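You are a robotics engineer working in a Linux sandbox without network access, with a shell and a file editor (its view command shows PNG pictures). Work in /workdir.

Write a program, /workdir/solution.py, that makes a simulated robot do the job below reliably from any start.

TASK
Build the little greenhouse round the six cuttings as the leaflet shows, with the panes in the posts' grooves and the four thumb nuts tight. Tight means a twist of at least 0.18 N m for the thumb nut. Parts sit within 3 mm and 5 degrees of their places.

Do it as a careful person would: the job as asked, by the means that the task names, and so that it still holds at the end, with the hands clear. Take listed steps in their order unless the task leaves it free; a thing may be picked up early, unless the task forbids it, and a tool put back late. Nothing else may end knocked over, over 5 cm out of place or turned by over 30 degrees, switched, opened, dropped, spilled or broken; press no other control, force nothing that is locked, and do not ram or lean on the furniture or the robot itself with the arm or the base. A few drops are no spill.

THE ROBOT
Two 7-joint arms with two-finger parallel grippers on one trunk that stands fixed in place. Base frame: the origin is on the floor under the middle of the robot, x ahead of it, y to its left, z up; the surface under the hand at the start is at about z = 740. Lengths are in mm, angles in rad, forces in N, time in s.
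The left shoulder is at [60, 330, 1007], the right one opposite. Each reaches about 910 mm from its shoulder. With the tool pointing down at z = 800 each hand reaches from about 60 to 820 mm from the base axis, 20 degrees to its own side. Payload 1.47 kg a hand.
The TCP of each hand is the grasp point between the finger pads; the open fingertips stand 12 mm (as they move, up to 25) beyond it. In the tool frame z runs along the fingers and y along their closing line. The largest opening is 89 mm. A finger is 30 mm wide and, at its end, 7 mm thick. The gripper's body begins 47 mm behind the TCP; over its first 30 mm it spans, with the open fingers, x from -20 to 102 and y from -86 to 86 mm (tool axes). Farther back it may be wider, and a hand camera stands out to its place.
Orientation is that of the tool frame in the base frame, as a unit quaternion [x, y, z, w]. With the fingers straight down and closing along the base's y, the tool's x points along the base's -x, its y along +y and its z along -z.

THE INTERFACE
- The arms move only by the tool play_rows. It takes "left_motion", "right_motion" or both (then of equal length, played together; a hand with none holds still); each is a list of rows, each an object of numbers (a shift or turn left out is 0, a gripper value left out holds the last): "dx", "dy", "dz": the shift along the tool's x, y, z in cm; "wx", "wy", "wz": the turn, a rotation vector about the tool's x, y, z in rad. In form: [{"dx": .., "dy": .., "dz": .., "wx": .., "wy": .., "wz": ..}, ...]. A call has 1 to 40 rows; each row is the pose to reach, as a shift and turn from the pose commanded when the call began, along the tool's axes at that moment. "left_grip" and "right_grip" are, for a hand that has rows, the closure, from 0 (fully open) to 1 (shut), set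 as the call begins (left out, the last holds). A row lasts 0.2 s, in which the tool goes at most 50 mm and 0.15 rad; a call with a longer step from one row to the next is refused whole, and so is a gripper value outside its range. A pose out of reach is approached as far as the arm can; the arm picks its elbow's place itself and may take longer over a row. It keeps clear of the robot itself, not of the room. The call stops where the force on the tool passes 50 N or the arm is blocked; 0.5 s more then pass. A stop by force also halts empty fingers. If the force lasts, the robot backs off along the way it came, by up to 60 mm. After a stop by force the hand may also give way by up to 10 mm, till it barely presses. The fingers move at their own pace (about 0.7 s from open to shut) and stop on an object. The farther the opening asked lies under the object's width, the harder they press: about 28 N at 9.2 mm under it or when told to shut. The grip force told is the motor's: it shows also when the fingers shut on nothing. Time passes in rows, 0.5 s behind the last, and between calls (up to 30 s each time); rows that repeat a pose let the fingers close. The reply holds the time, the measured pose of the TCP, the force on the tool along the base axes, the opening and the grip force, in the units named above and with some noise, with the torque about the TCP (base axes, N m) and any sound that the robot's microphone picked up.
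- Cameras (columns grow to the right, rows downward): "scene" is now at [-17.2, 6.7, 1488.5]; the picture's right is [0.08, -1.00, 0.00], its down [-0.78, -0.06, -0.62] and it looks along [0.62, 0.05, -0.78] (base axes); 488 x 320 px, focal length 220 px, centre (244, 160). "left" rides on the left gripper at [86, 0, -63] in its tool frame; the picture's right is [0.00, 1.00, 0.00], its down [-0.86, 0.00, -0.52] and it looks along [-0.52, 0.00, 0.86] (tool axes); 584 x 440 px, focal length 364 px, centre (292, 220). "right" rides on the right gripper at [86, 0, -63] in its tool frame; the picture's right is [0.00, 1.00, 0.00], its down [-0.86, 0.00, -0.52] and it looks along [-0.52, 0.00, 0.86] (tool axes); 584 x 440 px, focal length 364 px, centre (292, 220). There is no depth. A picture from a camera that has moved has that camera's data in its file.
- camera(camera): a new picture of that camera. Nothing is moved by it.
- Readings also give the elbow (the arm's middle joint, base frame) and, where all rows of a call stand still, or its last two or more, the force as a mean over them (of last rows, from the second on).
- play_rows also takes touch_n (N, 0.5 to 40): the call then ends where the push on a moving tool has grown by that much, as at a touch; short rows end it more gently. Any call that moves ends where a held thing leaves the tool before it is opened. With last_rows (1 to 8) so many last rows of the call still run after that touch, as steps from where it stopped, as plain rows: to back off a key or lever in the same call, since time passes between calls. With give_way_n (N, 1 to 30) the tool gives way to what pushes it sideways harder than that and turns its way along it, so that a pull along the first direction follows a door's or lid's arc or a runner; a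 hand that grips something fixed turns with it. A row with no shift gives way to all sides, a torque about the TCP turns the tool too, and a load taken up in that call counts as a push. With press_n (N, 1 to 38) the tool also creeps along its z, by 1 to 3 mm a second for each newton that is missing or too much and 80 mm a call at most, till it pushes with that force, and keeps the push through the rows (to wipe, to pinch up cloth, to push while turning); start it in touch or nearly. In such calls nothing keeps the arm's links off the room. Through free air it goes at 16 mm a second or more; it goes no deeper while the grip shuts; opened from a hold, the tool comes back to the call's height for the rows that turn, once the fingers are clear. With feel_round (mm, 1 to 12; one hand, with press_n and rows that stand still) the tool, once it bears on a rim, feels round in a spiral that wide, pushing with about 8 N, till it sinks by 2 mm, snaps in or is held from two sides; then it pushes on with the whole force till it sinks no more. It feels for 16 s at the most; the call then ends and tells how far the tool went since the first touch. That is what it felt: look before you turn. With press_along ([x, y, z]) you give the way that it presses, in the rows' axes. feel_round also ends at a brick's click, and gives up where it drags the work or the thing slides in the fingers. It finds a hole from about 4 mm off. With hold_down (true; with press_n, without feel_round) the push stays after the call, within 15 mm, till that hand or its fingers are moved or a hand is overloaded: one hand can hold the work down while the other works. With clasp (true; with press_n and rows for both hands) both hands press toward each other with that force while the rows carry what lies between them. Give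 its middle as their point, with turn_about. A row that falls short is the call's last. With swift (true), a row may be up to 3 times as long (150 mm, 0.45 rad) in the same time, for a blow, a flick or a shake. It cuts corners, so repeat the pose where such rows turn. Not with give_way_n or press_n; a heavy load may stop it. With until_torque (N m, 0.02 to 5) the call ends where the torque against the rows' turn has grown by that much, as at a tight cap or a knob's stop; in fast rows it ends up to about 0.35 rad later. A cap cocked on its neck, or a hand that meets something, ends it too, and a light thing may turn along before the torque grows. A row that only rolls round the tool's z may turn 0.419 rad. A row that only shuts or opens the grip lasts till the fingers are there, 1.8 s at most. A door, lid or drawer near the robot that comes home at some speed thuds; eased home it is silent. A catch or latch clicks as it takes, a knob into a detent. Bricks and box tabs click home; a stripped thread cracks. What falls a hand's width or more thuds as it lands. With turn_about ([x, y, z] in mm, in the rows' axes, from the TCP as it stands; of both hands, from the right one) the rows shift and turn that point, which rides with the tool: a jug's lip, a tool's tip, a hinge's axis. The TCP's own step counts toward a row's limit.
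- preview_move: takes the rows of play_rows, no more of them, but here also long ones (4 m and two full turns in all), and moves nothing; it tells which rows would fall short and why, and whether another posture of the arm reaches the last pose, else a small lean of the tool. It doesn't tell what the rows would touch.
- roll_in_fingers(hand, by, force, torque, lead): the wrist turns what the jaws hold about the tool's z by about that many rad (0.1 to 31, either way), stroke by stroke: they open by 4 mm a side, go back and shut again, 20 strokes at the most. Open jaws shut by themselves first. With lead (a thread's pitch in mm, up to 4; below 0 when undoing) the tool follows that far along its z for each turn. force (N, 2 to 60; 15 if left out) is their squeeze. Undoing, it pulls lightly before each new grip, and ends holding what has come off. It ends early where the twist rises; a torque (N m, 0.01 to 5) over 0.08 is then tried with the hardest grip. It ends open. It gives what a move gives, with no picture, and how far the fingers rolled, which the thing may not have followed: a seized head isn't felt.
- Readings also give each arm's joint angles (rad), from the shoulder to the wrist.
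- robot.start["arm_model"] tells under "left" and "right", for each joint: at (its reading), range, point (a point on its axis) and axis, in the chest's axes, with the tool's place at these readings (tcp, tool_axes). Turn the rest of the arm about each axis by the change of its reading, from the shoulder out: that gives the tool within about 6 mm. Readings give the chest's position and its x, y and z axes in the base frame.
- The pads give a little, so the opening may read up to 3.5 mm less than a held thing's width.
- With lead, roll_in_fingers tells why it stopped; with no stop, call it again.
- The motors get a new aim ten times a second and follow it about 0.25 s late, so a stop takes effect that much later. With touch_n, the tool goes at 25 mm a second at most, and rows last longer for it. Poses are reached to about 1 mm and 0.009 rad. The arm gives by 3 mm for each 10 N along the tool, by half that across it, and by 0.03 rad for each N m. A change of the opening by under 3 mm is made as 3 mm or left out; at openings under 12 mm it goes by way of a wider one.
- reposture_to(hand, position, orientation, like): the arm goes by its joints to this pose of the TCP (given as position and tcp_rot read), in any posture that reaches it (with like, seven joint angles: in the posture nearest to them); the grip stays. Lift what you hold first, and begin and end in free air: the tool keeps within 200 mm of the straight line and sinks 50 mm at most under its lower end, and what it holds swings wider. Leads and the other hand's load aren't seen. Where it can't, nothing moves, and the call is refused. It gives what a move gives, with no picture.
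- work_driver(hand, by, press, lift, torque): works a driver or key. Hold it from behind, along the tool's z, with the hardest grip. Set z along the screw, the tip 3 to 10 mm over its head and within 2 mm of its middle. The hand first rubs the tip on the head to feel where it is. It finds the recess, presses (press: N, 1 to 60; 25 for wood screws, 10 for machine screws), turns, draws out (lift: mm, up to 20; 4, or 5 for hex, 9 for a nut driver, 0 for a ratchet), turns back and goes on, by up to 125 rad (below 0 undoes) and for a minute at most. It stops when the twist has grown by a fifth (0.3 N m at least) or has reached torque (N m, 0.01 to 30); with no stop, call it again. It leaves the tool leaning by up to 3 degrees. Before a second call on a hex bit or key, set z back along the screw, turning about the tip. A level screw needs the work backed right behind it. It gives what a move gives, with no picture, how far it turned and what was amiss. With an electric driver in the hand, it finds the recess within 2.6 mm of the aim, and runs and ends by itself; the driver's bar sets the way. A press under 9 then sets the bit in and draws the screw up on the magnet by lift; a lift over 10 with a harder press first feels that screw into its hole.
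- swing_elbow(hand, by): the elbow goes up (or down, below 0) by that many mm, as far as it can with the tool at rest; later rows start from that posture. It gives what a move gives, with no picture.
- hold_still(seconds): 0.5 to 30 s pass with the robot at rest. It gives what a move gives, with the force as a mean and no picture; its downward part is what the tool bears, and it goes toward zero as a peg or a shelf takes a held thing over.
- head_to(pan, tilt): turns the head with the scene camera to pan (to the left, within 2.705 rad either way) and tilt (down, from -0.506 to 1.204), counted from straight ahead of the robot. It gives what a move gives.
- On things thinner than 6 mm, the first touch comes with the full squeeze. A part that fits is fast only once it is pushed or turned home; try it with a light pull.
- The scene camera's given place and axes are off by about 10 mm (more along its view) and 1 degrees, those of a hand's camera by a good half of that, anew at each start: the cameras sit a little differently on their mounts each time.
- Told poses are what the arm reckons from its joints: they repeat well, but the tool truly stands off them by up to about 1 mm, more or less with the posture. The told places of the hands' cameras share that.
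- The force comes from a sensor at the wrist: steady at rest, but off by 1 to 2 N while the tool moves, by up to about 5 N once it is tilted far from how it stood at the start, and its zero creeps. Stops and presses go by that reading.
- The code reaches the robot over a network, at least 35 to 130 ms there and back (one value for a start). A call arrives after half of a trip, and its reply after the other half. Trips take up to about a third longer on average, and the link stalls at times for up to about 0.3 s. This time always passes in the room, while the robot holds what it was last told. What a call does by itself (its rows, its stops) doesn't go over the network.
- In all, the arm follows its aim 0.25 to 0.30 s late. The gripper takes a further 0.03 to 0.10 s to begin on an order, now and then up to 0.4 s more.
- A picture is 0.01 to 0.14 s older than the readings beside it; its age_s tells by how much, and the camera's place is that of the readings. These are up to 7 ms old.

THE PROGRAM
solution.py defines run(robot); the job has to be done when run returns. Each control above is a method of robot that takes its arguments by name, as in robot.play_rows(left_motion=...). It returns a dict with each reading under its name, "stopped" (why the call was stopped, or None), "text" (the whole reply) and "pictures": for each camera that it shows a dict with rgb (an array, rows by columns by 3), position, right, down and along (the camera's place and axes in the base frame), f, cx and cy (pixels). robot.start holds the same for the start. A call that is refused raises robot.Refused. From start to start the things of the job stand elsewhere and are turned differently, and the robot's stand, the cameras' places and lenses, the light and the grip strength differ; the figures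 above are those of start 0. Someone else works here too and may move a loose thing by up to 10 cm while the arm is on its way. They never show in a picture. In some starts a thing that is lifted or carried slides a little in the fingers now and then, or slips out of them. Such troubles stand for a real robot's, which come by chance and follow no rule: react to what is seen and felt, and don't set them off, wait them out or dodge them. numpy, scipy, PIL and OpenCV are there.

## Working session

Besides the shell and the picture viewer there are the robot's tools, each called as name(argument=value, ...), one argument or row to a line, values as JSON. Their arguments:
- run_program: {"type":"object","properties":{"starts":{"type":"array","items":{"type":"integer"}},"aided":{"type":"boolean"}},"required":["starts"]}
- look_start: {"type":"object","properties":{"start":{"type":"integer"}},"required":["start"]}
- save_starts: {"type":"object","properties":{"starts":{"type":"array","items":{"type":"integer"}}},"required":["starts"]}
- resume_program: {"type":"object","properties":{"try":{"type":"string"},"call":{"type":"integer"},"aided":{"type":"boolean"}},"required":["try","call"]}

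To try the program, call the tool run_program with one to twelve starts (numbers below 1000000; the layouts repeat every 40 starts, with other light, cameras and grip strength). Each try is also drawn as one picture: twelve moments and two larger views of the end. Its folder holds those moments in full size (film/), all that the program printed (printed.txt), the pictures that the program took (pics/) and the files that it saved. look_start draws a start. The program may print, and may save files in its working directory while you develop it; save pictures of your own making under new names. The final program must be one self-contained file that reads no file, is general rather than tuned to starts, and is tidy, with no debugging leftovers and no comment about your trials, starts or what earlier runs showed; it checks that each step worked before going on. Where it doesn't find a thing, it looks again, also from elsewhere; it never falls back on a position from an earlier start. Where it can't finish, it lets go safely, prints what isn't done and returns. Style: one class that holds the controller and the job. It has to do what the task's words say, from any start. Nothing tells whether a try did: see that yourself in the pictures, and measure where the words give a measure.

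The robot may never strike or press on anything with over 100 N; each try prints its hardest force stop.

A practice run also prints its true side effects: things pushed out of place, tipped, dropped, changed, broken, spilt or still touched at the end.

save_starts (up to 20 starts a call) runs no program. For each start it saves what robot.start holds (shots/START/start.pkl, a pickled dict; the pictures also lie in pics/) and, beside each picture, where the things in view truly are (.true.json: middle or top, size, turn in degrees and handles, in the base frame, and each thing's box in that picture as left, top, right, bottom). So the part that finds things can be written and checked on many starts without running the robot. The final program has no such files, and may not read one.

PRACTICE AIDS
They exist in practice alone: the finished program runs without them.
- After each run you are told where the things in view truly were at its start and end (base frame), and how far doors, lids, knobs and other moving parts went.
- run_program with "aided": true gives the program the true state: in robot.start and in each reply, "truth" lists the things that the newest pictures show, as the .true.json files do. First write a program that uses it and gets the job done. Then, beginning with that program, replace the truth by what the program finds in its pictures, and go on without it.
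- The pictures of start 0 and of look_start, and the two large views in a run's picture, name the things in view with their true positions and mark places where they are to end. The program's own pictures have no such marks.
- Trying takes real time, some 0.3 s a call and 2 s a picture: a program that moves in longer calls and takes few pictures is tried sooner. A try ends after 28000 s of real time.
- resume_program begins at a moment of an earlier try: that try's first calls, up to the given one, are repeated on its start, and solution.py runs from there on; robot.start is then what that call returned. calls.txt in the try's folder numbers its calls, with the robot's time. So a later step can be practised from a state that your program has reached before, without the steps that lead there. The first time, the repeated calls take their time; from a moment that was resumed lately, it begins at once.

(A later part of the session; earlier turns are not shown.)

```bash
cd /workdir; sed -n 1,400p src/e_job.py
```

```text
# ---------------------------------------------------------------- the controller and the job

class Setback(Exception):
    """A step didn't work out."""


class Greenhouse:
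    """Moves the arms, keeps track of the parts and builds the greenhouse."""

    def __init__(self, robot):
        self.robot = robot
        self.now = robot.start
        self.mount = {hand: at() for hand in SIDES}
        self.balance = {hand: 1.0 for hand in SIDES}
        self.opening = {hand: OPEN for hand in SIDES}
        self.held = {hand: None for hand in SIDES}
        self.base = self.base_home = self.board = None
        self.keep_free = solid()
        self.parts = []
        self.fixtures = solid((250, 1200, -1500, 1500, 0, 955))
        self.random = np.random.default_rng(0)

    # ------------------------------------------------------------ where things are

    def tcp(self, hand):
        T = at(*self.now[hand + '_position'])
        T[:3, :3] = Rotation.from_quat(self.now[hand + '_tcp_rot']).as_matrix()
        return T

    def roll(self, hand):
        return SIDES[hand] * np.degrees(self.now[hand + '_joint angles'][6])

    def pose(self, part):
        return part.pose if part.seat is None else self.base @ part.seat

    def loose(self, sort):
        return [part for part in self.parts if part.kind is sort and part.seat is None]

    def free_seats(self, sort):
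        return [seat for seat in sort.seats if not any(part.seat is seat for part in self.parts)]

    def solids(self, *but, opaque=False):
        """The parts, apart from those named and those in a hand."""
        but += tuple(self.held.values())
        return joined(*[moved(self.pose(part), part.kind.solid) for part in self.parts
                        if not any(part is other for other in but) and not (opaque and part.kind in PANES)])

    def obstacles(self, *but):
        base = solid() if self.base is None else moved(self.base, BASE.solid)
        return joined(self.fixtures, base, self.solids(*but))

    def blockers(self, *but):
        """What may hide a part from a camera."""
        return joined(moved(self.base, BASE.solid), self.solids(*but, opaque=True))

    def body(self, hand):
        """The gripper with what it holds, in the tool's frame."""
        part = self.held[hand]
        if part is None:
            return gripper(self.opening[hand])
        return joined(gripper(part.width), moved(part.in_hand, part.kind.solid))

    # ------------------------------------------------------------ moving

    def play(self, hand, poses, start=None, opening=None, **options):
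        """Takes the tool through the poses; returns why it was stopped, or None."""
        if opening is not None:
            self.opening[hand] = opening
            options[hand + '_grip'] = float(np.clip(1 - opening / OPEN, 0, 1))
        poses, start, stopped = list(poses), self.tcp(hand) if start is None else start, None
        while poses and not stopped:
            back, rows = inv(start), []
            while poses and len(rows) < 40 and (not rows or norm(turn_of(back @ poses[0])) < 2.6):
                start = poses.pop(0)
                values = np.r_[carry(back, start[:3, 3]) / 10, turn_of(back @ start)]
                rows.append(dict(zip(('dx', 'dy', 'dz', 'wx', 'wy', 'wz'), values.tolist())))
            self.now = self.robot.play_rows(**{hand + '_motion': rows}, **options)
            stopped = self.now['stopped']
        part = self.held[hand]
        if part is not None and ('left the tool' in (stopped or '') or self.now[hand + '_grip_width'] < part.width - 8):
            self.held[hand], part.pose, part.lost = None, self.tcp(hand) @ part.in_hand, True
            log('SLIP', part.kind.name, part.pose[:3, 3], 'since', self.now['clock'] - DEV.t_shut, 'from', DEV.p_shut)  #D
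            raise Setback(f'a {part.kind.name} slipped out')
        return stopped

    def shift(self, hand, way, stride=20.0, start=None, **options):
        """Moves the tool in a straight line without turning it."""
        start = self.tcp(hand) if start is None else start
        count = max(1, int(np.ceil(norm(way) / stride)))
        return self.play(hand, [at(*(np.multiply(way, k / count))) @ start for k in range(1, count + 1)], start, **options)

    def nudge(self, hand, now, goal, point, stride=10.0, **options):
        """Brings a point of the tool's frame nearest to its place at the goal, in the arm's own whole steps."""
        first, last = (Rotation.from_matrix(T[:3, :3]).as_euler('ZYX', degrees=True) for T in (now, goal))
        turns = np.round(2 * wrap(last - first)) / 2

        def pose(share, way):
            return step(now[:3, 3] + share * way, Rotation.from_euler('ZYX', first + share * turns, degrees=True).as_rotvec())

        way = np.round(carry(goal, point) - carry(pose(1, np.zeros(3)), point))
        count = int(np.ceil(max(norm(way) / stride, norm(turns) / 4)))
        return self.play(hand, [pose(min(1, (k + 1) / count), way) for k in range(count + 1)], now, **options) if count else None

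    def set_fingers(self, hand, opening):
        self.play(hand, [self.tcp(hand)] * 2, opening=opening)
        return self.now[hand + '_grip_width']

    def route(self, hand, goal):
        """Poses that lead to the goal within reach and clear of everything, or None."""
        start, body, things = self.tcp(hand), self.body(hand), self.obstacles()
        room = [gap(moved(T, body), things) for T in (start, goal)]

        def raised(T, height, inward):
            toward = unit((SHOULDERS[hand] - T[:3, 3]) * (1, 1, 0))
            T = at(*(inward * toward + max(0, height - T[2, 3]) * UP)) @ T
            for _ in range(12):
                if arm_state(hand, T)[0][0] < 8:
                    T = at(*(8 * toward)) @ T
            return T

        def ways():
            yield []
            for height in range(850, 1130, 45):
                yield [raised(start, height, 0), raised(goal, height, 0)]
            for _ in range(80):
                height = self.random.uniform(900, 1130)
                yield [raised(T, height - self.random.uniform(0, 60), self.random.uniform(0, 120)) for T in (start, goal)]

        def passable(poses):
            spare, bend, _, _ = arm_state(hand, poses)
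            if spare.min() < 1 or bend.min() < 15:
                return False
            need = np.minimum(*[min(0.6 * clear, clear - 1) + 0.15 * norm(poses[:, :2, 3] - T[:2, 3], axis=1)
                                for T, clear in zip((start, goal), room)])
            return (gaps(moved(poses, body), things, 15).reshape(len(poses), -1).min(1) >= np.minimum(need, 15)).all()

        for way in ways():
            stations = [start, *way, goal]
            legs = [(A, B, self.roll(hand) if i < 2 else None)
                    for i, (A, B) in enumerate(zip(stations, stations[1:])) if B is goal or not np.allclose(A, B)]
            if passable(np.concatenate([glide(hand, A, B, 8, 2.5, roll) for A, B, roll in legs])):
                return [T for A, B, roll in legs for T in [*glide(hand, A, B, roll=roll), B]]
        return None

    def travel(self, hand, goal, opening=None):
        """Takes the tool to the goal round whatever is in the way, with the other hand aside."""
        self.rest(*(other for other in SIDES if other != hand))
        self.go(hand, goal, opening)

    def go(self, hand, goal, opening=None):
        if opening is not None:
            self.opening[hand] = opening
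        poses = self.route(hand, goal)
        if poses is None:
            raise Setback(f'the {hand} hand has no clear way')
        stopped = self.play(hand, poses, opening=opening)
        if apart(self.tcp(hand), goal) > 10 or norm(turn_of(inv(goal) @ self.tcp(hand))) > 0.06:
            raise Setback(f'the {hand} hand did not arrive ({stopped})')

    def rest(self, *hands):
        """Puts hands aside, out of the other's way and of the scene camera's view."""
        for hand in hands:
            home = at(330, 500 * SIDES[hand], 1080) @ DOWN
            if apart(self.tcp(hand), home) > 20:
                self.go(hand, home)

    # ------------------------------------------------------------ looking

    def snap(self, hand):
        """A picture from the hand's camera; its tool is the most exact reading of the tool's pose."""
        view = make_view(self.robot.camera(camera=hand)['pictures'][hand], self.mount[hand], self.balance[hand])
        view.tool = view.told @ inv(LENS)
        view.fingers = moved(view.tool, fingers(self.now[hand + '_grip_width']))
        self.dev_view(hand, view)  #D
        return view

    def viewpoint(self, hand, point, distance, turn, slant):
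        """A pose of the tool from which its camera sees the point, leaning no more than it must; or None.

        With no slant the camera looks straight down; with the camera's own slant the fingers do.
        """
        toward, things = at(*point) @ rot('z', bearing(point - SHOULDERS[hand])), self.obstacles()
        for tilt in (0, 10, -10, 20, -20, 30, 40):
            T = toward @ rot('y', -tilt) @ rot('z', turn) @ rot('y', slant) @ at(z=distance) @ NADIR @ inv(LENS)
            if reaches(hand, [T, T @ at(z=10)]) and gap(moved(T, gripper(OPEN)), things) > 15:
                return T
        return None

    def look(self, hand, point, distance, turns=(0,), slant=0.0):
        """Pictures of the point with the camera turned these ways, as far as the hand gets there."""
        views = []
        for turn in turns:
            T = self.viewpoint(hand, np.array(point, float), distance, turn, slant)
            try:
                if T is not None:
                    self.travel(hand, T, OPEN)
                    views.append(self.snap(hand))
            except Setback:
                pass
        return views

    def look_round(self, point, distance):
        """Pictures of the point from all sides, by the hand that gets round it best."""
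        turns = (-130, -60, 0, 60, 130)
        hands = sorted(SIDES, key=lambda hand: norm(point - SHOULDERS[hand]))
        hand = min(hands, key=lambda hand: max(1, sum(self.viewpoint(hand, point, distance, turn, SLANT) is None
                                                      for turn in turns)))
        return self.look(hand, point, distance, turns, SLANT)

    def spot(self):
        """The base's rough place, from the scene camera."""
        self.rest(*SIDES)
        for pan, tilt in ((0, 0.85), (0.3, 0.8), (-0.3, 0.8), (0, 0.65), (0, 1.0)):
            self.now = self.robot.head_to(pan=pan, tilt=tilt)
            yield from spot_base(make_view(self.robot.camera(camera='scene')['pictures']['scene'], at()))

    def sight_base(self, views, near):
        """The base's pose and its support, from anywhere round a rough place."""
        T = top_guesses(views, BASE, near[:2, 3] - 230, near[:2, 3] + 230, range(-12, 13, 2), 2.0, 1)[0]
        return fit(views, BASE.edges, T, (20, 20, 20, 3, 3, 3), solid())

    def calibrate(self, hand):
        """Finds how the hand's camera sits on its mount, and with that the base; returns the pictures."""
        for rough in self.spot() if self.base is None else [self.base] * 2:
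            views = self.look(hand, carry(rough, BASE_TOP * UP), 400, (0, -100, -50, 50, 100))
            sightings = [(view, *self.sight_base([view], rough)) for view in views]
            sightings = [(view, T) for view, T, support in sightings if support > 0.3]
            if len(sightings) >= 3:
                mount, base, scatter = solve_mount(*zip(*sightings))
                log('calibrate', hand, len(sightings), scatter, base[:3, 3])  #D
                if scatter < 2.5:
                    self.mount[hand], self.base = mount, levelled(base, BOARD_Z)
                    for view in views:
                        view.pose = view.told @ mount
                    self.balance[hand] = white_balance(views, self.base)
                    views[0].image *= self.balance[hand]
                    return views[:1]
        raise Setback('the base was not found')

    def scan(self, hand, distance, spots):
        return [view for x, y in spots
                for view in self.look(hand, carry(self.base_home, (x, y * SIDES[hand], BASE_TOP)), distance)]

    def survey(self):
        """Finds the base, the board, the leaflet and all the parts."""
        views = []
        for hand in SIDES:
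            views += self.calibrate(hand)
            self.base_home = self.base
            views += self.scan(hand, 400, ((-110, 40), (-90, 230), (-90, 430), (110, 430), (110, 230)))
        low, high, leaflet = survey_board(views, self.base)
        self.board, self.fixtures = (low, high), joined(leaflet, furniture(low, high))
        log('board', low - self.base[:2, 3], high - self.base[:2, 3], carry(inv(self.base), leaflet[0, 0] - leaflet[0, 1] * 74 - leaflet[0, 3] * 107.5), leaflet[0, 4, 1])  #D
        self.find_missing(views)
        for pane in self.loose(SHORT_PANE) + self.loose(LONG_PANE):
            holders = [block(8, 10, 0, 22, side * pane.kind.solid[0, 4, 0] * 2 / 3) for side in (1, -1)]
            self.fixtures = joined(self.fixtures, moved(pane.pose, solid(*holders)))

    def missing(self, sort):
        return len(sort.seats) - sum(part.kind is sort for part in self.parts)

    def add(self, sort, T):
        """Takes a sighting for a missing part if nothing else is known to be there."""
        clear = gap(moved(T, shrunk(sort.solid, 4)), self.obstacles()) > 0
        self.missing(sort) and log('  add', sort.name, clear, T[:3, 3] - self.base[:3, 3], tilt_of(T), self.dev_error(sort, T))  #D
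        if self.missing(sort) and clear:
            self.parts.append(SimpleNamespace(kind=sort, pose=T, seat=None, lost=False, in_hand=None, width=None))

    def alike(self, sort):
        """The known things that have that sort's colour."""
        return joined(*[moved(self.pose(part), sort.solid) for part in self.parts if part.kind is sort])

    def find(self, sorts, views, low, high):
        """Adds the missing parts that the views show between low and high; looks closer at tumbled ones."""
        for sort in filter(self.missing, sorts):
            for T, support in standing(views, sort, low, high, self.alike(sort), self.blockers()):
                on_board = (T[:2, 3] > self.board[0] + 3).all() and (T[:2, 3] < self.board[1] - 3).all()
                support > 0.25 and self.missing(sort) and log('  standing', sort.name, support, on_board)  #D
                if support > sort.enough and (on_board or sort not in (POT, NUT)):
                    self.add(sort, T)
        for sort in (POT, NUT):
            seen = []
            while sort in sorts and self.missing(sort) and len(seen) < 6:
                places = [place for place in colour_guesses(views, sort, low, high, self.alike(sort))
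                          if all(norm(place - other) > 25 for other in seen)
                          and gap(moved(at(*place), solid(block(1, 1, 0, 1))), self.fixtures) > 0]
                if not places:
                    break
                seen.append(places[0])
                self.study(sort, places[0])

    def study(self, sort, place):
        """Looks closely for a missing part near the place that may lie any way."""
        views = self.look_round(place, 230)
        self.dev_study(sort, place, views)  #D
        if len(views) >= 2:
            T, support, like = fit_tumbled(views, sort, place, self.alike(sort), self.blockers(), self.random)
            log('  study', sort.name, len(views), place - self.base[:3, 3], support, like)  #D
            if support > 0.3 and like > 0.2:
                self.add(sort, T)

    def find_missing(self, views=()):
        """Searches the whole board for missing parts, from nearer if these views don't show them."""
        order = (ROOF, POST, LONG_PANE, SHORT_PANE, POT, NUT)
        low, high = self.board[0] - 45, self.board[1] + 95
        low[1] -= 50
        if views:
            self.find(order, views, low, high)
        if any(map(self.missing, order)):
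            spots = [(x, y) for x in (-150, -10) for y in (70, 240, 410)] + [(150, 410), (150, 260)]
            self.find(order, self.scan('left', 320, spots) + self.scan('right', 320, spots), low, high)

    def find_lost(self):
        """Looks for each part that was not where it was thought to be, first round about that place."""
        self.dev_refind()  #D
        for part in [part for part in self.parts if part.lost]:
            self.parts = [other for other in self.parts if other is not part]
            place = np.r_[part.pose[:2, 3], BOARD_Z + 20]
            self.find([part.kind], self.look_round(place, 340), place[:2] - 150, place[:2] + 150)
        self.find_missing()

    def measure_part(self, part, views):
        """Refines the pose of a loose part that should be in view."""
        upright = tilt_of(part.pose) < 3
        slack = (4, 4, 0.5, 0.5, 0.2, 5) if upright else (3, 3, 3, 4, 4, 4)
        T, support = fit(views, part.kind.edges, part.pose, slack, self.blockers(part), (12, 8, 5, 3, 2))
        last = fit(views[-1:], part.kind.edges, T, slack, self.blockers(part), (3,))[1]
        log('  measure', part.kind.name, support, last, (T - part.pose)[:3, 3], self.dev_error(part.kind, T))  #D
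        self.dev_draw('measure', views[-1], [(part.kind.edges, T)])  #D
        if min(support, last) < 0.22 or apart(T, part.pose) > 8:
            part.lost = True
            raise Setback(f'a {part.kind.name} is not where it was')
        part.pose = T

    def measure_grip(self, hand, view):
        """Refines where the held part sits in the fingers."""
        part = self.held[hand]
        for edges, slack in part.kind.held:
            T, support = fit([view], carried(part.in_hand, edges), view.tool, slack, solid(), (12, 8, 5, 3, 2))
            change = inv(view.tool) @ T
            log('  grip', part.kind.name, support, change[:3, 3], np.degrees(turn_of(change)))  #D
            part.in_hand = change @ part.in_hand

    def measure_base(self, views, hand):
        """Refines the base's pose from its own edges and those of the parts on it."""
        seated = [part for part in self.parts if part.seat is not None]
        edges = np.vstack([BASE.edges] + [carried(part.seat, part.kind.edges)[::3] for part in seated])
        blockers = joined(shrunk(joined(*[moved(self.pose(part), part.kind.solid) for part in seated
                                          if part.kind not in PANES]), 2.5), self.in_view(hand, views))
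        T, support = fit(views, edges, self.base, (4, 4, 1, 0.1, 0.1, 1.5), blockers)
        log('  base', support, (T - self.base)[:3, 3], T[:3, 3], swing_twist(T)[1])  #D
        if support < 0.2:
            raise Setback('the base is not where it was')
        self.base = T

    def in_view(self, hand, views):
        """The held part as it stands in the last view."""
        part = self.held[hand]
        return solid() if part is None or part.kind in PANES else moved(views[-1].tool @ part.in_hand, part.kind.solid)

    def measure_seat(self, hand, goal, views):
        """The held part's place, as exactly as the views show the rod or the grooves that it has to meet."""
        sort, before = self.held[hand].kind, self.base
        if sort is ROOF:
            return goal
        self.measure_base(views, hand)
        goal = self.base @ inv(before) @ goal
        if sort is NUT:
            tip = at(*goal[:2, 3], self.base[2, 3] + ROD_TIP)
            T, support = fit(views, ROD_EDGES, tip, (1, 1, 0.3, 0.1, 0.1, 0.1), self.in_view(hand, views), (4, 3, 2))
            log('  rod', support, (T - tip)[:3, 3])  #D
            return at(*(T - tip)[:2, 3]) @ goal
        if sort in PANES:
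            ends = []
            for side in (1, -1):
                end = carry(goal, (side * (sort.solid[0, 4, 0] + 1), 0, sort.top))
                post = min((self.base @ seat for seat in POST.seats), key=lambda T: norm(T[:3, 3] - end))
                T, support = fit(views, POST.edges, post, (0.7, 0.7, 0.3, 0.2, 0.2, 2), solid(), (3, 2))
                ends.append(carry(T @ inv(post), end))
                log('  groove', support, ends[-1] - end)  #D
            return at(*np.mean(ends, 0)[:2], goal[2, 3]) @ rot('z', bearing(ends[0] - ends[1]))
        return goal

    # ------------------------------------------------------------ choosing grips

    @staticmethod
    def span(sort, way):
        """How wide the part is between the pads as the tool comes at it."""
        boxes = moved(inv(way.tool), sort.solid)
        return 2 * (abs(boxes[:, 0, 1]) + extents(boxes)[:, 1]).max() if sort is POT else way.width

    def opening_for(self, part, way):
        spare = 22 if tilt_of(part.pose) > 3 else 24 if part.kind in PANES else 13
        return min(OPEN, self.span(part.kind, way) + spare)

    def room_to_take(self, hand, part, way, things):
        """The least clearance while the hand comes at the part, shuts and lifts it."""
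        T, wide = part.pose @ way.tool, gripper(self.opening_for(part, way))
        room = gap(moved(T, wide), things, 8)
```

```bash
cd /workdir; sed -n 400,800p src/e_job.py
```

```text
        room = gap(moved(T, wide), things, 8)
        if room < 1 or not reaches(hand, [T @ at(z=-BACK_OFF), at(z=LIFT) @ T]):
            return 0
        return min(room, gap(moved([T @ at(z=-k * BACK_OFF / 3) for k in (1, 2, 3)], wide), things, 8),
                   gap(moved([T, at(z=LIFT / 2) @ T, at(z=LIFT) @ T], gripper(way.width)), self.obstacles(part), 8))

    def room_to_put(self, hand, sort, way, goal, things):
        """The least clearance while the hand lowers the part, lets go and backs off."""
        T = goal.pose @ inv(way.in_hand)
        above = at(z=goal.above) @ T
        if not reaches(hand, [above, T @ at(z=-BACK_OFF)]):
            return 0
        loose = gripper(way.width + RELEASE)
        room = gap(moved(T, loose), things, 8)
        if room < 1:
            return 0
        return min(room, gap(moved([T @ at(z=-k * BACK_OFF / 3) for k in (1, 2, 3)], loose), things, 8),
                   gap(moved([at(z=k * goal.above / 4) @ T for k in (1, 2, 3, 4)], gripper(way.width)), things, 8))

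    def plan(self, part, goals, limit):
        """The easiest hand, grip and goal by which the part gets to one of the goals, or None."""
        sort, best = part.kind, None
        with_it, without = self.obstacles(), self.obstacles(part)
        tools, poses = part.pose @ np.array([way.tool for way in sort.grips]), np.array([goal.pose for goal in goals])
        costs = np.array([way.cost for way in sort.grips]) + (np.degrees(np.arccos(-tools[:, 2, 2].clip(-1, 1))) / 35) ** 2
        options = [(cost, hand, way) for hand in SIDES for cost, way in zip(costs + strain(hand, tools), sort.grips)
                   if sort is not NUT or goals[0].seat is None or way.cost == 0]
        for cost, hand, way in sorted(options, key=lambda option: option[0]):
            if cost >= limit:
                break
            totals = cost + strain(hand, poses @ inv(way.in_hand)) + [goal.cost for goal in goals]
            room = self.room_to_take(hand, part, way, with_it) if totals.min() < limit else 0
            for k in np.argsort(totals) if room >= 1 else []:
                if totals[k] + 3 / room < limit:
                    other = self.room_to_put(hand, sort, way, goals[k], without)
                    if other >= 1 and totals[k] + 3 / room + 3 / other < limit:
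                        limit = totals[k] + 3 / room + 3 / other
                        best = SimpleNamespace(cost=limit, part=part, hand=hand, way=way, goal=goals[k])
        return best

    def seat_goals(self, sort, seats):
        return [SimpleNamespace(pose=self.base @ seat @ rot('z', turn), seat=seat, above=sort.above, cost=0.0)
                for seat in seats for turn in sort.turns]

    def parking_goals(self, part):
        """Free spots on the board near the part from which a hand takes it easily to its seat."""
        low, high = self.board
        radius = norm(part.kind.solid[:, 4, :2], axis=1).max()
        spots = np.array([(x, y, BOARD_Z) for x in np.arange(low[0] + radius + 8, high[0] - radius, 15)
                          for y in np.arange(low[1] + radius + 8, high[1] - radius - 8, 15)])
        columns = solid(*[block(radius, radius, BOARD_Z + 3, BOARD_Z + 200, x, y) for x, y, _ in spots])
        things = joined(self.obstacles(part), shrunk(self.keep_free, -18))
        room = gaps(columns, things[(things[:, 0, 2] + extents(things)[:, 2]) > BOARD_Z + 3], 45)
        seats = [(self.base @ seat)[:3, 3] for seat in self.free_seats(part.kind)]
        hand = min(SIDES, key=lambda hand: min(norm(seat - SHOULDERS[hand]) for seat in seats))
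        far = norm((spots - SHOULDERS[hand])[:, :2], axis=1)
        costs = norm(spots - part.pose[:3, 3], axis=1) / 300 + ((45 - room) / 20) ** 2 + np.maximum(0, far - 650) / 10
        chosen = []
        for k in np.argsort(costs):
            if room[k] > 8 and len(chosen) < 6 and all(norm(spots[k] - spots[other]) > 50 for other in chosen):
                chosen.append(k)
        stands = [(at(), 0)]
        if part.kind is POT and tilt_of(part.pose) > 45:
            stands += [(rot('z', side) @ about((17, 0, 0), rot('y', tilt)) @ rot('z', -side), tilt / 4)
                       for side in range(0, 360, 90) for tilt in (10, 20)]
        return [SimpleNamespace(pose=at(*spots[k]) @ rot('z', turn) @ stand, seat=None, above=LIFT, cost=costs[k] + cost)
                for k in chosen for turn in range(0, 360, 30) for stand, cost in stands]

    def next_move(self, parts, seats):
        """The easiest move of a part to a seat, or else to a spot from which it can be taken better."""
        best = None
        for part in parts:
            if seats and tilt_of(part.pose) < 6:
                limit = best.cost if best else 9 if part.kind in (POT, POST, NUT) else 50
                best = self.plan(part, self.seat_goals(part.kind, seats), limit) or best
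        for part in parts if best is None else []:
            goals = self.parking_goals(part) if part.kind not in PANES else []
            best = self.plan(part, goals, best.cost if best else 60) or best if goals else best
        best and log('move', best.part.kind.name, best.hand, 'seat' if best.goal.seat is not None else 'park', best.cost, best.way.cost, best.part.pose[:3, 3] - self.base[:3, 3], best.goal.pose[:3, 3] - self.base[:3, 3])  #D
        return best

    # ------------------------------------------------------------ taking and putting

    def take(self, hand, part, way):
        """Comes at the part under the camera's eye, grips it and lifts it."""
        near, views = part.pose @ way.tool @ at(z=-BACK_OFF), []
        if part.kind is NUT:
            views = self.look_from(hand, [near @ rot('z', turn) for turn in (90, -90, 60, -60)], 1)
        if part.kind in PANES:
            views = self.look_from(hand, [near @ at(y=side) for side in (50, -50)], 1)
        self.travel(hand, near, self.opening_for(part, way))
        views.append(self.snap(hand))
        self.measure_part(part, views)
        self.nudge(hand, views[-1].tool, part.pose @ way.tool @ at(z=10 - BACK_OFF), np.zeros(3))
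        blocked = self.nudge(hand, self.tcp(hand), part.pose @ way.tool, np.zeros(3), 5, touch_n=5)
        views.append(self.snap(hand))
        self.measure_part(part, views)
        if blocked:
            raise Setback(f'the hand met something on its way to a {part.kind.name}')
        off = inv(views[-1].tool) @ part.pose @ way.tool
        if norm(off[:3, 3]) > 0.8:
            self.nudge(hand, views[-1].tool, part.pose @ way.tool, np.zeros(3), 2)
        width = self.set_fingers(hand, 0)
        log('  shut', width, off[:3, 3], self.now[hand + '_wrist_force'])  #D
        if not way.width - 4 < width < way.width + 3:
            part.lost = True
            raise Setback(f'a {part.kind.name} was not gripped')
        tool = self.snap(hand).tool if part.kind is NUT else None
        self.held[hand], part.in_hand, part.width = part, way.in_hand, way.width
        if part.kind is NUT:
            part.in_hand = at(*((inv(tool) @ part.pose - way.in_hand)[:3, 3] * (1, 0, 1))) @ way.in_hand
            log('  nut in hand', part.in_hand[:3, 3])  #D
        DEV.t_shut, DEV.p_shut = self.now['clock'], part.pose[:3, 3].copy()  #D
        self.shift(hand, LIFT * UP, 5)

    def let_go(self, hand):
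        """Opens the fingers a little and draws the hand back."""
        part, self.held[hand] = self.held[hand], None
        part.pose = self.tcp(hand) @ part.in_hand
        self.set_fingers(hand, part.width + RELEASE)
        self.back_off(hand)

    def back_off(self, hand):
        self.shift(hand, -BACK_OFF * self.tcp(hand)[:3, 2], 12)

    def height(self, hand, goal):
        """How far the held part is above its place."""
        return (self.tcp(hand) @ self.held[hand].in_hand)[2, 3] - goal[2, 3]

    def line_up(self, hand, view, goal, height):
        """Brings the held part to a height over its place; tells how far off it was sideways."""
        part = self.held[hand]
        if part.kind is NUT:
            goal = at(*goal[:3, 3]) @ rot('z', swing_twist(view.tool @ part.in_hand)[1])
        off = inv(goal) @ view.tool @ part.in_hand
        log('  off', off[:3, 3], np.degrees(turn_of(off)))  #D
        self.dev_draw('hover', view, [(part.kind.edges, view.tool @ part.in_hand), (BASE.edges, self.base)] + [(p.kind.edges, self.pose(p)) for p in self.parts if p.seat is not None and p.kind in (POST, ROOF)])  #D
        self.nudge(hand, view.tool, at(z=height) @ goal @ inv(part.in_hand), part.in_hand[:3, 3], 8)
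        return abs(off[:2, 3]).max()

    def park(self, hand, goal):
        """Stands the held part on the board."""
        part = self.held[hand]
        self.travel(hand, at(z=LIFT) @ goal @ inv(part.in_hand))
        view = self.snap(hand)
        self.measure_grip(hand, view)
        self.line_up(hand, view, goal, 10)
        self.shift(hand, -16 * UP, 2, touch_n=3)
        log('  parked', self.height(hand, goal))  #D
        self.let_go(hand)
        part.pose = levelled(part.pose, BOARD_Z)
        self.measure_part(part, [self.snap(hand)])

    def enter(self, hand, goal):
        """Tries to start the held part into its seat; draws back if it meets a rim."""
        sort = self.held[hand].kind
        start = self.height(hand, goal)
        stopped = self.shift(hand, (sort.entry - ENTERED[sort.name] - 1.5 - start) * UP, 1.5, touch_n=3)
        depth = sort.entry - self.height(hand, goal)
        log('  enter', stopped, depth, self.now[hand + '_wrist_force'], self.now[hand + '_wrist_torque'])  #D
        if stopped and depth < ENTERED[sort.name] - 1:
            self.shift(hand, np.round(depth + 4) * UP, 3)
            return False
        return True

    def press(self, hand, goal, radius=0, force=2.5):
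        """Presses the held part down lightly while moving it round; tells how far above its place it ends."""
        start = self.tcp(hand)
        places = [at(radius * x, radius * y) @ start for x, y in ROUND for _ in range(2)] if radius else [start] * 6
        self.play(hand, places, start, press_n=force, press_along=(-start[2, :3]).tolist())
        log('  press', radius, self.height(hand, goal), (self.tcp(hand) - start)[:3, 3], self.now[hand + '_wrist_force'])  #D
        return self.height(hand, goal)

    def look_from(self, hand, poses, count=9):
        """Pictures from the first few of these poses of the tool that are within reach and clear."""
        views = []
        for T in poses:
            if len(views) < count and reaches(hand, T) and gap(moved(T, self.body(hand)), self.obstacles()) > 4:
                self.travel(hand, T)
                views.append(self.snap(hand))
        return views

    def insert(self, hand, goal):
        """Lines the held part up over its seat and lowers it until it sits."""
        part = self.held[hand]
        sort, views = part.kind, []
        above = at(z=sort.above) @ goal @ inv(part.in_hand)
        if sort in PANES:
            views = self.look_from(hand, [above @ at(y=side) for side in (60, -60)])
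        if sort is NUT:
            views = self.look_from(hand, [above @ rot('z', turn) for turn in (90, -90, 60, -60)], 1)
        self.travel(hand, above)
        for attempt in range(12):
            for _ in range(3):
                views = views[:3] + [self.snap(hand)]
                self.measure_grip(hand, views[-1])
                goal = self.measure_seat(hand, goal, views)
                trial = goal @ at(*PROBES[attempt])
                if self.line_up(hand, views[-1], trial, sort.entry + 4) < 0.8 and len(views) > 1:
                    break
            if sort is NUT or self.enter(hand, goal):
                break
        else:
            raise Setback(f'a {sort.name} does not go into its seat')
        stopped = self.shift(hand, -(self.height(hand, goal) + 4) * UP, 4, touch_n=4 if sort is NUT else 9)
        log('  touched', stopped, self.height(hand, goal), self.now[hand + '_wrist_force'])  #D
        if not any(self.press(hand, goal, radius) < (8.5 if sort is NUT else 2.3) for radius in (0, 2, 1, 2, 3, 2)):
            raise Setback(f'a {sort.name} does not go home')
        if sort is NUT:
            return self.tighten(hand, goal)
        self.let_go(hand)

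    def tighten(self, hand, goal):
        """Rolls the nut that stands on its rod down until it is tight."""
        part = self.held[hand]
        self.held[hand] = None
        for _ in range(5):
            self.now = self.robot.roll_in_fingers(hand=hand, by=25, lead=1, torque=0.28)
            log('  rolled', self.now['stopped'], (self.tcp(hand) @ part.in_hand)[2, 3] - goal[2, 3], self.now['text'][-90:])  #D
            if self.now['stopped']:
                break
        self.opening[hand] = self.now[hand + '_grip_width']
        self.back_off(hand)

    def carry_out(self, move):
        hand, part, goal = move.hand, move.part, move.goal
        if part.kind is ROOF and goal.seat is not None:
            before = self.base
            self.view_base(hand, at(z=goal.above) @ goal.pose @ inv(move.way.in_hand))
            goal.pose = self.base @ inv(before) @ goal.pose
        self.take(hand, part, move.way)
        if goal.seat is None:
            self.park(hand, goal.pose)
        else:
            self.insert(hand, goal.pose)
            part.seat = goal.seat
            view = self.snap(hand)  #D
            self.dev_draw('done', view, [(part.kind.edges, self.pose(part))])  #D
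            log('  truth', self.dev_error(part.kind, self.pose(part)))  #D

    def view_base(self, hand, near):
        """Measures the base with the empty hand from round about a pose."""
        views = []
        for shift in ((-40, 0, -60), (30, 0, -40), (0, 0, -20)):
            if reaches(hand, near @ at(*shift)):
                self.travel(hand, near @ at(*shift), OPEN)
                views.append(self.snap(hand))
        self.measure_base(views, hand)

    # ------------------------------------------------------------ the job

    def regroup(self, trouble):
        """Gets both hands empty and clear after a setback, and finds what has gone astray."""
        print('Setback:', trouble)
        log('SETBACK', trouble)  #D
        self.dev_setback(trouble)  #D
        for hand in SIDES:
            if self.held[hand] is not None:
                raise trouble
            if gap(moved(self.tcp(hand), self.body(hand)), self.obstacles()) < 15:
                self.set_fingers(hand, max(self.opening[hand], self.now[hand + '_grip_width'] + RELEASE))
                self.back_off(hand)
        self.find_lost()

    def work_off(self, pending, next_move):
        """Moves parts until none is pending, taking setbacks as they come."""
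        for _ in range(24):
            if not pending():
                return
            try:
                move = next_move()
                if move is None:
                    raise Setback(f'no hand can take a {pending()[0].kind.name}')
                self.carry_out(move)
            except Setback as trouble:
                self.regroup(trouble)
        raise Setback('too many setbacks')

    def working_place(self):
        """The nearest place of the base at which an upright hand reaches each nut."""
        for back in range(0, 200, 5):
            base = at(x=-back) @ self.base
            tools = [at(*carry(base @ seat, (0, 0, NUT.above + 45))) @ DOWN for seat in NUT.seats]
            if all(max(arm_state(hand, T)[0][0] for hand in SIDES) > 14 for T in tools):
                break
        return base

    def pinch_for(self, goal):
        """A hand and a grip on a rib between two pockets that serve to draw the base to the goal."""
        things = joined(self.fixtures, self.solids(), moved(self.base, BASE.solid[1:]))
        options = [(way.cost + strain(hand, [T @ way.tool @ at(z=z) for T in (self.base, goal) for z in (0, -90)]).sum(), hand, way)
                   for hand in SIDES for way in RIB_GRIPS]
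        for cost, hand, way in sorted(options, key=lambda option: option[0]):
            poses = [self.base @ way.tool @ at(z=-z) for z in range(0, 91, 30)]
            if np.isfinite(cost) and gap(moved(poses, gripper(way.width + 16)), things) > 3:
                return hand, way
        raise Setback('no hand can take hold of the base')

    def near_base(self, sort, margin):
        """The loose parts that lie within a margin of where the base is or is to go."""
        return [part for part in self.loose(sort) if gap(moved(part.pose, sort.solid), self.keep_free, 99) < margin]

    def clear_way(self):
        """Parks the nuts that lie in the base's way, and puts the pots that do into their pockets."""
        def next_move():
            moves = [self.next_move(self.near_base(POT, 12), self.free_seats(POT)[::-1][:3]),
                     self.next_move(self.near_base(NUT, 6), [])]
            return moves[0] or moves[1] or self.next_move(self.loose(POT), self.free_seats(POT)[2:])

        self.work_off(lambda: self.near_base(POT, 12) + self.near_base(NUT, 6), next_move)

    def draw_base(self, goal):
        """Slides the base toward the robot by one of its ribs."""
        hand, way = self.pinch_for(goal)
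        self.travel(hand, self.base @ way.tool @ at(z=-90), way.width + 16)
        view = self.snap(hand)
        self.measure_base([view], hand)
        if self.nudge(hand, view.tool, self.base @ way.tool, np.zeros(3), 5, touch_n=5):
            raise Setback('the hand met something on its way to the base')
        width = self.set_fingers(hand, 0)
        start = self.tcp(hand)
        stopped = self.shift(hand, (goal - self.base)[:3, 3], 6)
        log('  drawn', width, stopped, self.now[hand + '_wrist_force'])  #D
        self.base = at(*(self.tcp(hand) - start)[:2, 3]) @ self.base
        self.set_fingers(hand, way.width + 16)
        self.shift(hand, -90 * self.tcp(hand)[:3, 2], 12)
        self.measure_base([self.snap(hand)], hand)

    def push_base_home(self):
        """Pushes the finished greenhouse back to where its base stood."""
        hand = 'left' if self.base[1, 3] > 0 else 'right'
        pusher = at(-99.5, 0, 16.5) @ rot('y', -58) @ DOWN @ at(z=-fingertip(OPEN))
        self.travel(hand, at(x=-30) @ self.base @ pusher, OPEN)
        for _ in range(3):
            view = self.snap(hand)
            self.measure_base([view], hand)
            way = (self.base_home - self.base)[:3, 3] * (1, 1, 0)
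            if way[0] < 2:
                break
            self.nudge(hand, view.tool, at(x=-6) @ self.base @ pusher, np.zeros(3))
            stopped = self.shift(hand, way + (7, 0, 0), 5)
            log('  pushed', way, stopped, self.now[hand + '_wrist_force'])  #D
            self.base = at(*way) @ self.base
            self.shift(hand, (-30, 0, 0))

    def bring_near(self):
        goal = self.working_place()
        self.keep_free = moved(goal, solid((-96, 96 + apart(goal, self.base), -124, 124, 0, 200)))
        if apart(goal, self.base) > 1:
            self.clear_way()
            self.draw_base(goal)

    def install(self, sort):
        if sort is POST:
            self.work_off(lambda: self.near_base(NUT, 25), lambda: self.next_move(self.near_base(NUT, 25), []))
        self.work_off(lambda: self.loose(sort), lambda: self.next_move(self.loose(sort), self.free_seats(sort)))

    def finish(self):
        if apart(self.base, self.base_home) > 4:
            self.push_base_home()
        self.rest(*SIDES)

    def stages(self):
        return [self.survey, self.bring_near] + [lambda sort=sort: self.install(sort) for sort in STEPS] + [self.finish]


def run(robot):
    job = Greenhouse(robot)
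    for stage in job.stages():
        stage()
```

```bash
cd /workdir; cat src/z_dev.py; cat sim.py; cat sims.sh; cat ed.py; cat mk.sh; cat build.sh
```

```text
# ======== development only
import pickle, os, time, re
np.set_printoptions(linewidth=220, suppress=True, precision=2)
DEV = SimpleNamespace(file=None, truth=[], calls=0, pics=0, draw=True, job=None, max_setbacks=3, cheat=True, setbacks=0)


def log(*words):
    text = ' '.join('%.2f' % w if isinstance(w, float) else str(w) for w in words)
    text = re.sub(r'stopped in row (\d+) \(\w+ hand\): the force on the tool changed[^\[]*?(line[^\[]*?)?(?= -?\d|$| \[)', r'touch@\1', text)
    text = re.sub(r' +', ' ', text).replace('[ ', '[').replace(' ]', ']')
    if DEV.file is None:
        print(text)
    else:
        DEV.file.write('%d %.0fs %s\n' % (DEV.calls, DEV.job.now.get('clock', 0), text)); DEV.file.flush()


class Proxy:
    def __init__(self, robot):
        self.r, self.start, self.Refused = robot, robot.start, robot.Refused

    def __getattr__(self, name):
        def call(**k):
            DEV.calls += 1
            out = getattr(self.r, name)(**k)
            DEV.pics += len(out.get('pictures') or {})
            if out.get('truth'):
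                DEV.truth = out['truth']
            if out.get('stopped') and 'touch_n' not in k:
                log('    stop', name, out['stopped'])
            if out.get('sound'):
                log('    sound', out['sound'])
            return out
        return call


def dev_error(self, sort, T):
    c = carry(T, [0, 0, {'cutting': 42, 'roof': 16}.get(sort.name, sort.top / 2)])
    near = [t for t in DEV.truth if sort.name in t['name']]
    if not near:
        return ''
    t = min(near, key=lambda t: norm(c - t['centre']))
    period = {'cutting': 90, 'post': 360, 'thumb nut': 1}.get(sort.name, 180)
    yaw = wrap(bearing(T[:3, 0]) + (90 if sort is ROOF else 0) - t['yaw'], period)
    return 'err %s yaw %.0f tilt %.0f/%.0f' % (np.round(c - t['centre'], 1), yaw, tilt_of(T), t['tilt']) if norm(c - t['centre']) < 40 else 'err far'


def dev_draw(self, tag, view, items):
    if not DEV.draw:
        return
    im = np.clip(view.image, 0, 255).astype('u1').copy()
    for edges, T in items:
        P, _, _, s = facing(view.pose[:3, 3], edges, T)
        for u in project(view, P[s])[0]:
            if abs(u).max() < 3000:
                cv2.circle(im, tuple(np.round(u * 16).astype(int).tolist()), 9, (255, 0, 0), -1, cv2.LINE_AA, 4)
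    cv2.imwrite('o%03d_%s.jpg' % (DEV.calls, tag), im[:, :, ::-1], [cv2.IMWRITE_JPEG_QUALITY, 90])


def light(view):
    return SimpleNamespace(**{**vars(view), 'slopes': None, 'image': view.image.astype(np.float16)})


def dev_study(self, sort, place, views):
    pickle.dump((sort.name, place, [light(v) for v in views], DEV.truth, self.blockers()), open('study%03d.pkl' % DEV.calls, 'wb'))


def dev_setback(self, trouble):
    DEV.setbacks += 1
    if DEV.setbacks > DEV.max_setbacks:
        raise RuntimeError('too many: %s' % trouble)


def dev_refind(self):
    for part in [p for p in self.parts if p.lost and DEV.truth]:
        k = part.kind
        views = self.look_round(np.r_[part.pose[:2, 3], BOARD_Z + 20], 300)
        dev_study(self, k, part.pose[:3, 3], views)
        others = [carry(self.pose(p), [0, 0, {'cutting': 42, 'roof': 16}.get(k.name, k.top / 2)]) for p in self.parts if p.kind is k and p is not part]
        near = [t for t in DEV.truth if k.name in t['name'] and all(norm(c - t['centre']) > 12 for c in others) and norm((t['centre'] - part.pose[:3, 3])[:2]) < 200]
        log('TRUE', [(t['centre'], t['yaw'], t['tilt']) for t in near])
        if near and near[0]['tilt'] < 4 and DEV.cheat:
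            t = near[0]
            part.pose, part.lost = at(*t['centre']) @ rot('z', t['yaw'] - 90 * (k is ROOF)) @ at(z=-t['size'][2] / 2), False


def dev_view(self, hand, view):
    with open('views.pkl', 'ab') as f:
        part = self.held[hand]
        pickle.dump(dict(n=DEV.calls, hand=hand, pose=view.pose, tool=view.tool, balance=self.balance[hand], w=self.now[hand + '_grip_width'], base=self.base, truth=DEV.truth,
                         held=part and (part.kind.name, part.in_hand),
                         parts=[(p.kind.name, self.pose(p), p.seat is not None) for p in self.parts]), f)


for f in (dev_error, dev_draw, dev_study, dev_setback, dev_view, dev_refind):
    setattr(Greenhouse, f.__name__, f)


def dev_run(robot, first=0, last=99, state=None, **options):
    vars(DEV).update(options)
    job = DEV.job = Greenhouse(Proxy(robot))
    DEV.file = open('log.txt', 'w')
    if state:
        saved = pickle.load(open(state, 'rb'))
        DEV.calls, DEV.pics = saved.pop('counts')
        vars(job).update(saved)
        for part in job.parts:
            part.kind = next(k for k in STEPS if k.name == part.kind)
            part.seat = None if part.seat is None else part.kind.seats[part.seat]
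    try:
        for k, stage in list(enumerate(job.stages()))[first:last + 1]:
            t = time.process_time()
            stage()
            saved = {key: value for key, value in vars(job).items() if key != 'robot'}
            saved['now'] = {key: value for key, value in job.now.items() if key != 'pictures'}
            saved['parts'] = [SimpleNamespace(**{**vars(p), 'kind': p.kind.name, 'seat': None if p.seat is None else [s is p.seat for s in p.kind.seats].index(True)}) for p in job.parts]
            saved['counts'] = DEV.calls, DEV.pics
            pickle.dump(saved, open('state%d.pkl' % k, 'wb'))
            log('== stage', k, 'done; cpu %.0f' % (time.process_time() - t))
        print('ok')
    except Exception as e:
        import traceback
        DEV.file.write(traceback.format_exc()); DEV.file.flush()
        print('FAILED', repr(e)[:200])
import sys,time,gh
from gh import *
from lay import things
class Fake(Greenhouse):
    def __init__(s,n):
        s.T={h:at(330,500*SIDES[h],1080)@DOWN for h in SIDES}
        super().__init__(SimpleNamespace(start={})); s.out=[]
        T=things(n); X0,Y0=max([t['centre'][:2] for t in T if 'post' in t['name']],key=lambda c:c[1]); xb,yb=X0+135,Y0-405
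        s.base=s.base_home=at(xb,yb,749); low=np.array([xb-202,yb-450.]); high=np.array([xb+300,yb+450.]); s.board=low,high
        beside = [(low[0], high[0], y, y + way * 400, TABLE_Z, TABLE_Z + height) for way, rim in ((-1, low[1]), (1, high[1])) for y, height in ((rim + 95 * way, 68), (rim + 120 * way, 110))]
        s.fixtures=joined(furniture(low,high),moved(at(xb+152,yb,749)@rot('y',20),solid((-2,150,-212,212,-20,235))))
        for t in T:
            k=[k for k in STEPS if k.name in t['name']]
            if not k: continue
            k=k[0]; y=t['yaw']; r=(y+45)%90-45
            R=rot('z',y-90*(k is ROOF))
            if t['tilt']: R=rot('y',-t['tilt']) if k is NUT else rot('z',r)@rot('x',t['tilt']) if t['tilt']>45 else rot('x',t['tilt'])@rot('z',r)
            P=at(*t['centre'])@R@at(z=-t['size'][2]/2)
            if not t['tilt']: P[2,3]=749
            s.parts.append(SimpleNamespace(kind=k,pose=P,seat=None,lost=False,in_hand=None,width=None))
            if k in PANES: s.fixtures=joined(s.fixtures,moved(P,solid(*[block(8,10,0,22,q*k.solid[0,4,0]*2/3) for q in (1,-1)])))
        while len(s.loose(NUT))<4:
            P=at(xb+s.random.uniform(-190,100),yb+s.random.uniform(-440,440),749) if len(s.loose(NUT))<3 else at(xb+s.random.uniform(-20,100),yb-s.random.uniform(150,190),749)
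            if gap(moved(at(z=3)@P,NUT.solid),s.obstacles())>2.9 and gap(moved(P,NUT.solid),joined(s.solids(),moved(s.base,BASE.solid)))>12: s.parts.append(SimpleNamespace(kind=NUT,pose=P,seat=None,lost=False,in_hand=None,width=None))
        s.out.append('%d (%d,%d)'%(n,xb,yb))
    def tcp(s,h): return s.T[h]
    def roll(s,h): return arm_state(h,s.T[h])[2][0]
    def play(s,h,poses,start=None,opening=None,**k):
        if opening: s.opening[h]=opening
        s.T[h]=list(poses)[-1]
    def regroup(s,t): raise t
    def next_move(s,a,b):
        if len(s.out)>22: raise Setback('loop')
        return super().next_move(a,b)
    def carry_out(s,m):
        h,p,w,g=m.hand,m.part,m.way,m.goal
        s.travel(h,p.pose@w.tool@at(z=-BACK_OFF),s.opening_for(p,w)); sk=np.degrees(norm(turn_of(w.in_hand@w.tool)))
        s.T[h]=at(z=LIFT)@p.pose@w.tool; s.held[h],p.in_hand,p.width=p,w.in_hand,w.width
        s.travel(h,at(z=g.above)@g.pose@inv(w.in_hand)); s.held[h]=None; p.seat=g.seat; p.pose=g.pose
        s.T[h]=g.pose@inv(w.in_hand)@at(z=-BACK_OFF); s.opening[h]=w.width+RELEASE
        if g.seat is None or m.cost>6 or abs(w.lean)>15 or sk>1 or p.kind in PANES+(ROOF,):
            s.out.append('%s%s%s%d%s:%.0f'%({'cutting':'c','post':'p','short pane':'S','long pane':'L','roof':'R','thumb nut':'n'}[p.kind.name],'*' if g.seat is None else '',h[0],w.lean,'~%d'%round(sk) if sk>1 else '',m.cost))
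    def draw_base(s,goal):
        h,w=s.pinch_for(goal); s.out.append('drag%d'%apart(goal,s.base)); 
        if gap(moved([at(z=3)@goal,at(z=3,x=(goal-s.base)[0,3]/2)@s.base],BASE.solid),s.solids(*[p for p in s.parts if p.seat is not None]))<3: s.out.append('HIT!')
        s.base=goal
gh.log=lambda *a:None
def main():
  for n in (map(int,sys.argv[1:]) if sys.argv[1:] else range(40)):
    j=Fake(n); t=time.time()
    try:
        for st in j.stages()[1:-1]: st()
    except Setback as e: j.out.append('FAIL '+str(e))
    print(' '.join(j.out),'%.0fs'%(time.time()-t),flush=True)
if __name__=='__main__': main()
python3 sim.py $(seq 0 2 39) > /tmp/s1.txt 2>&1 & python3 sim.py $(seq 1 2 39) > /tmp/s2.txt 2>&1; wait; cat /tmp/s1.txt /tmp/s2.txt | sort -n
A='/workdir/src/a_geo.py'; B='/workdir/src/b_parts.py'; C='/workdir/src/c_sight.py'; J='/workdir/src/e_job.py'; Z='/workdir/src/z_dev.py'
def sub(f,a,b,cnt=1):
    s=open(f).read(); assert a in s,(f,a); open(f,'w').write(s.replace(a,b,cnt))
def fn(f,name,new):
    """replace a whole function/method by name"""
    import re
    s=open(f).read(); m=re.search(r'^( *)(@staticmethod\n *)?def %s\('%name,s,re.M); assert m,name
    ind=m.group(1); rest=s[m.end():]
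    e=re.search(r'\n\n+(?=%s(?:def |class |@|# -|[A-Z_]+[ ,])|def |class |[A-Z_]+[ ,])'%ind,rest)
    end=m.end()+(e.start()+1 if e else len(rest))
    new=new.strip('\n')+'\n' if new.strip() else ''
    tail=s[end:] if new else s[end:].lstrip('\n')
    open(f,'w').write(s[:m.start()]+new+tail)
#!/bin/bash
# mk.sh "args to dev_run"
cd /workdir; ./build.sh
cat > solution.py <<EOF2
import sys; sys.path.insert(0,'/workdir')
import gh
def run(robot): gh.dev_run(robot, $1)
EOF2
#!/bin/bash
cd /workdir; cat src/[a-z]_*.py > gh.py
cat src/[a-y]_*.py | grep -v '#D$' > final.py
```

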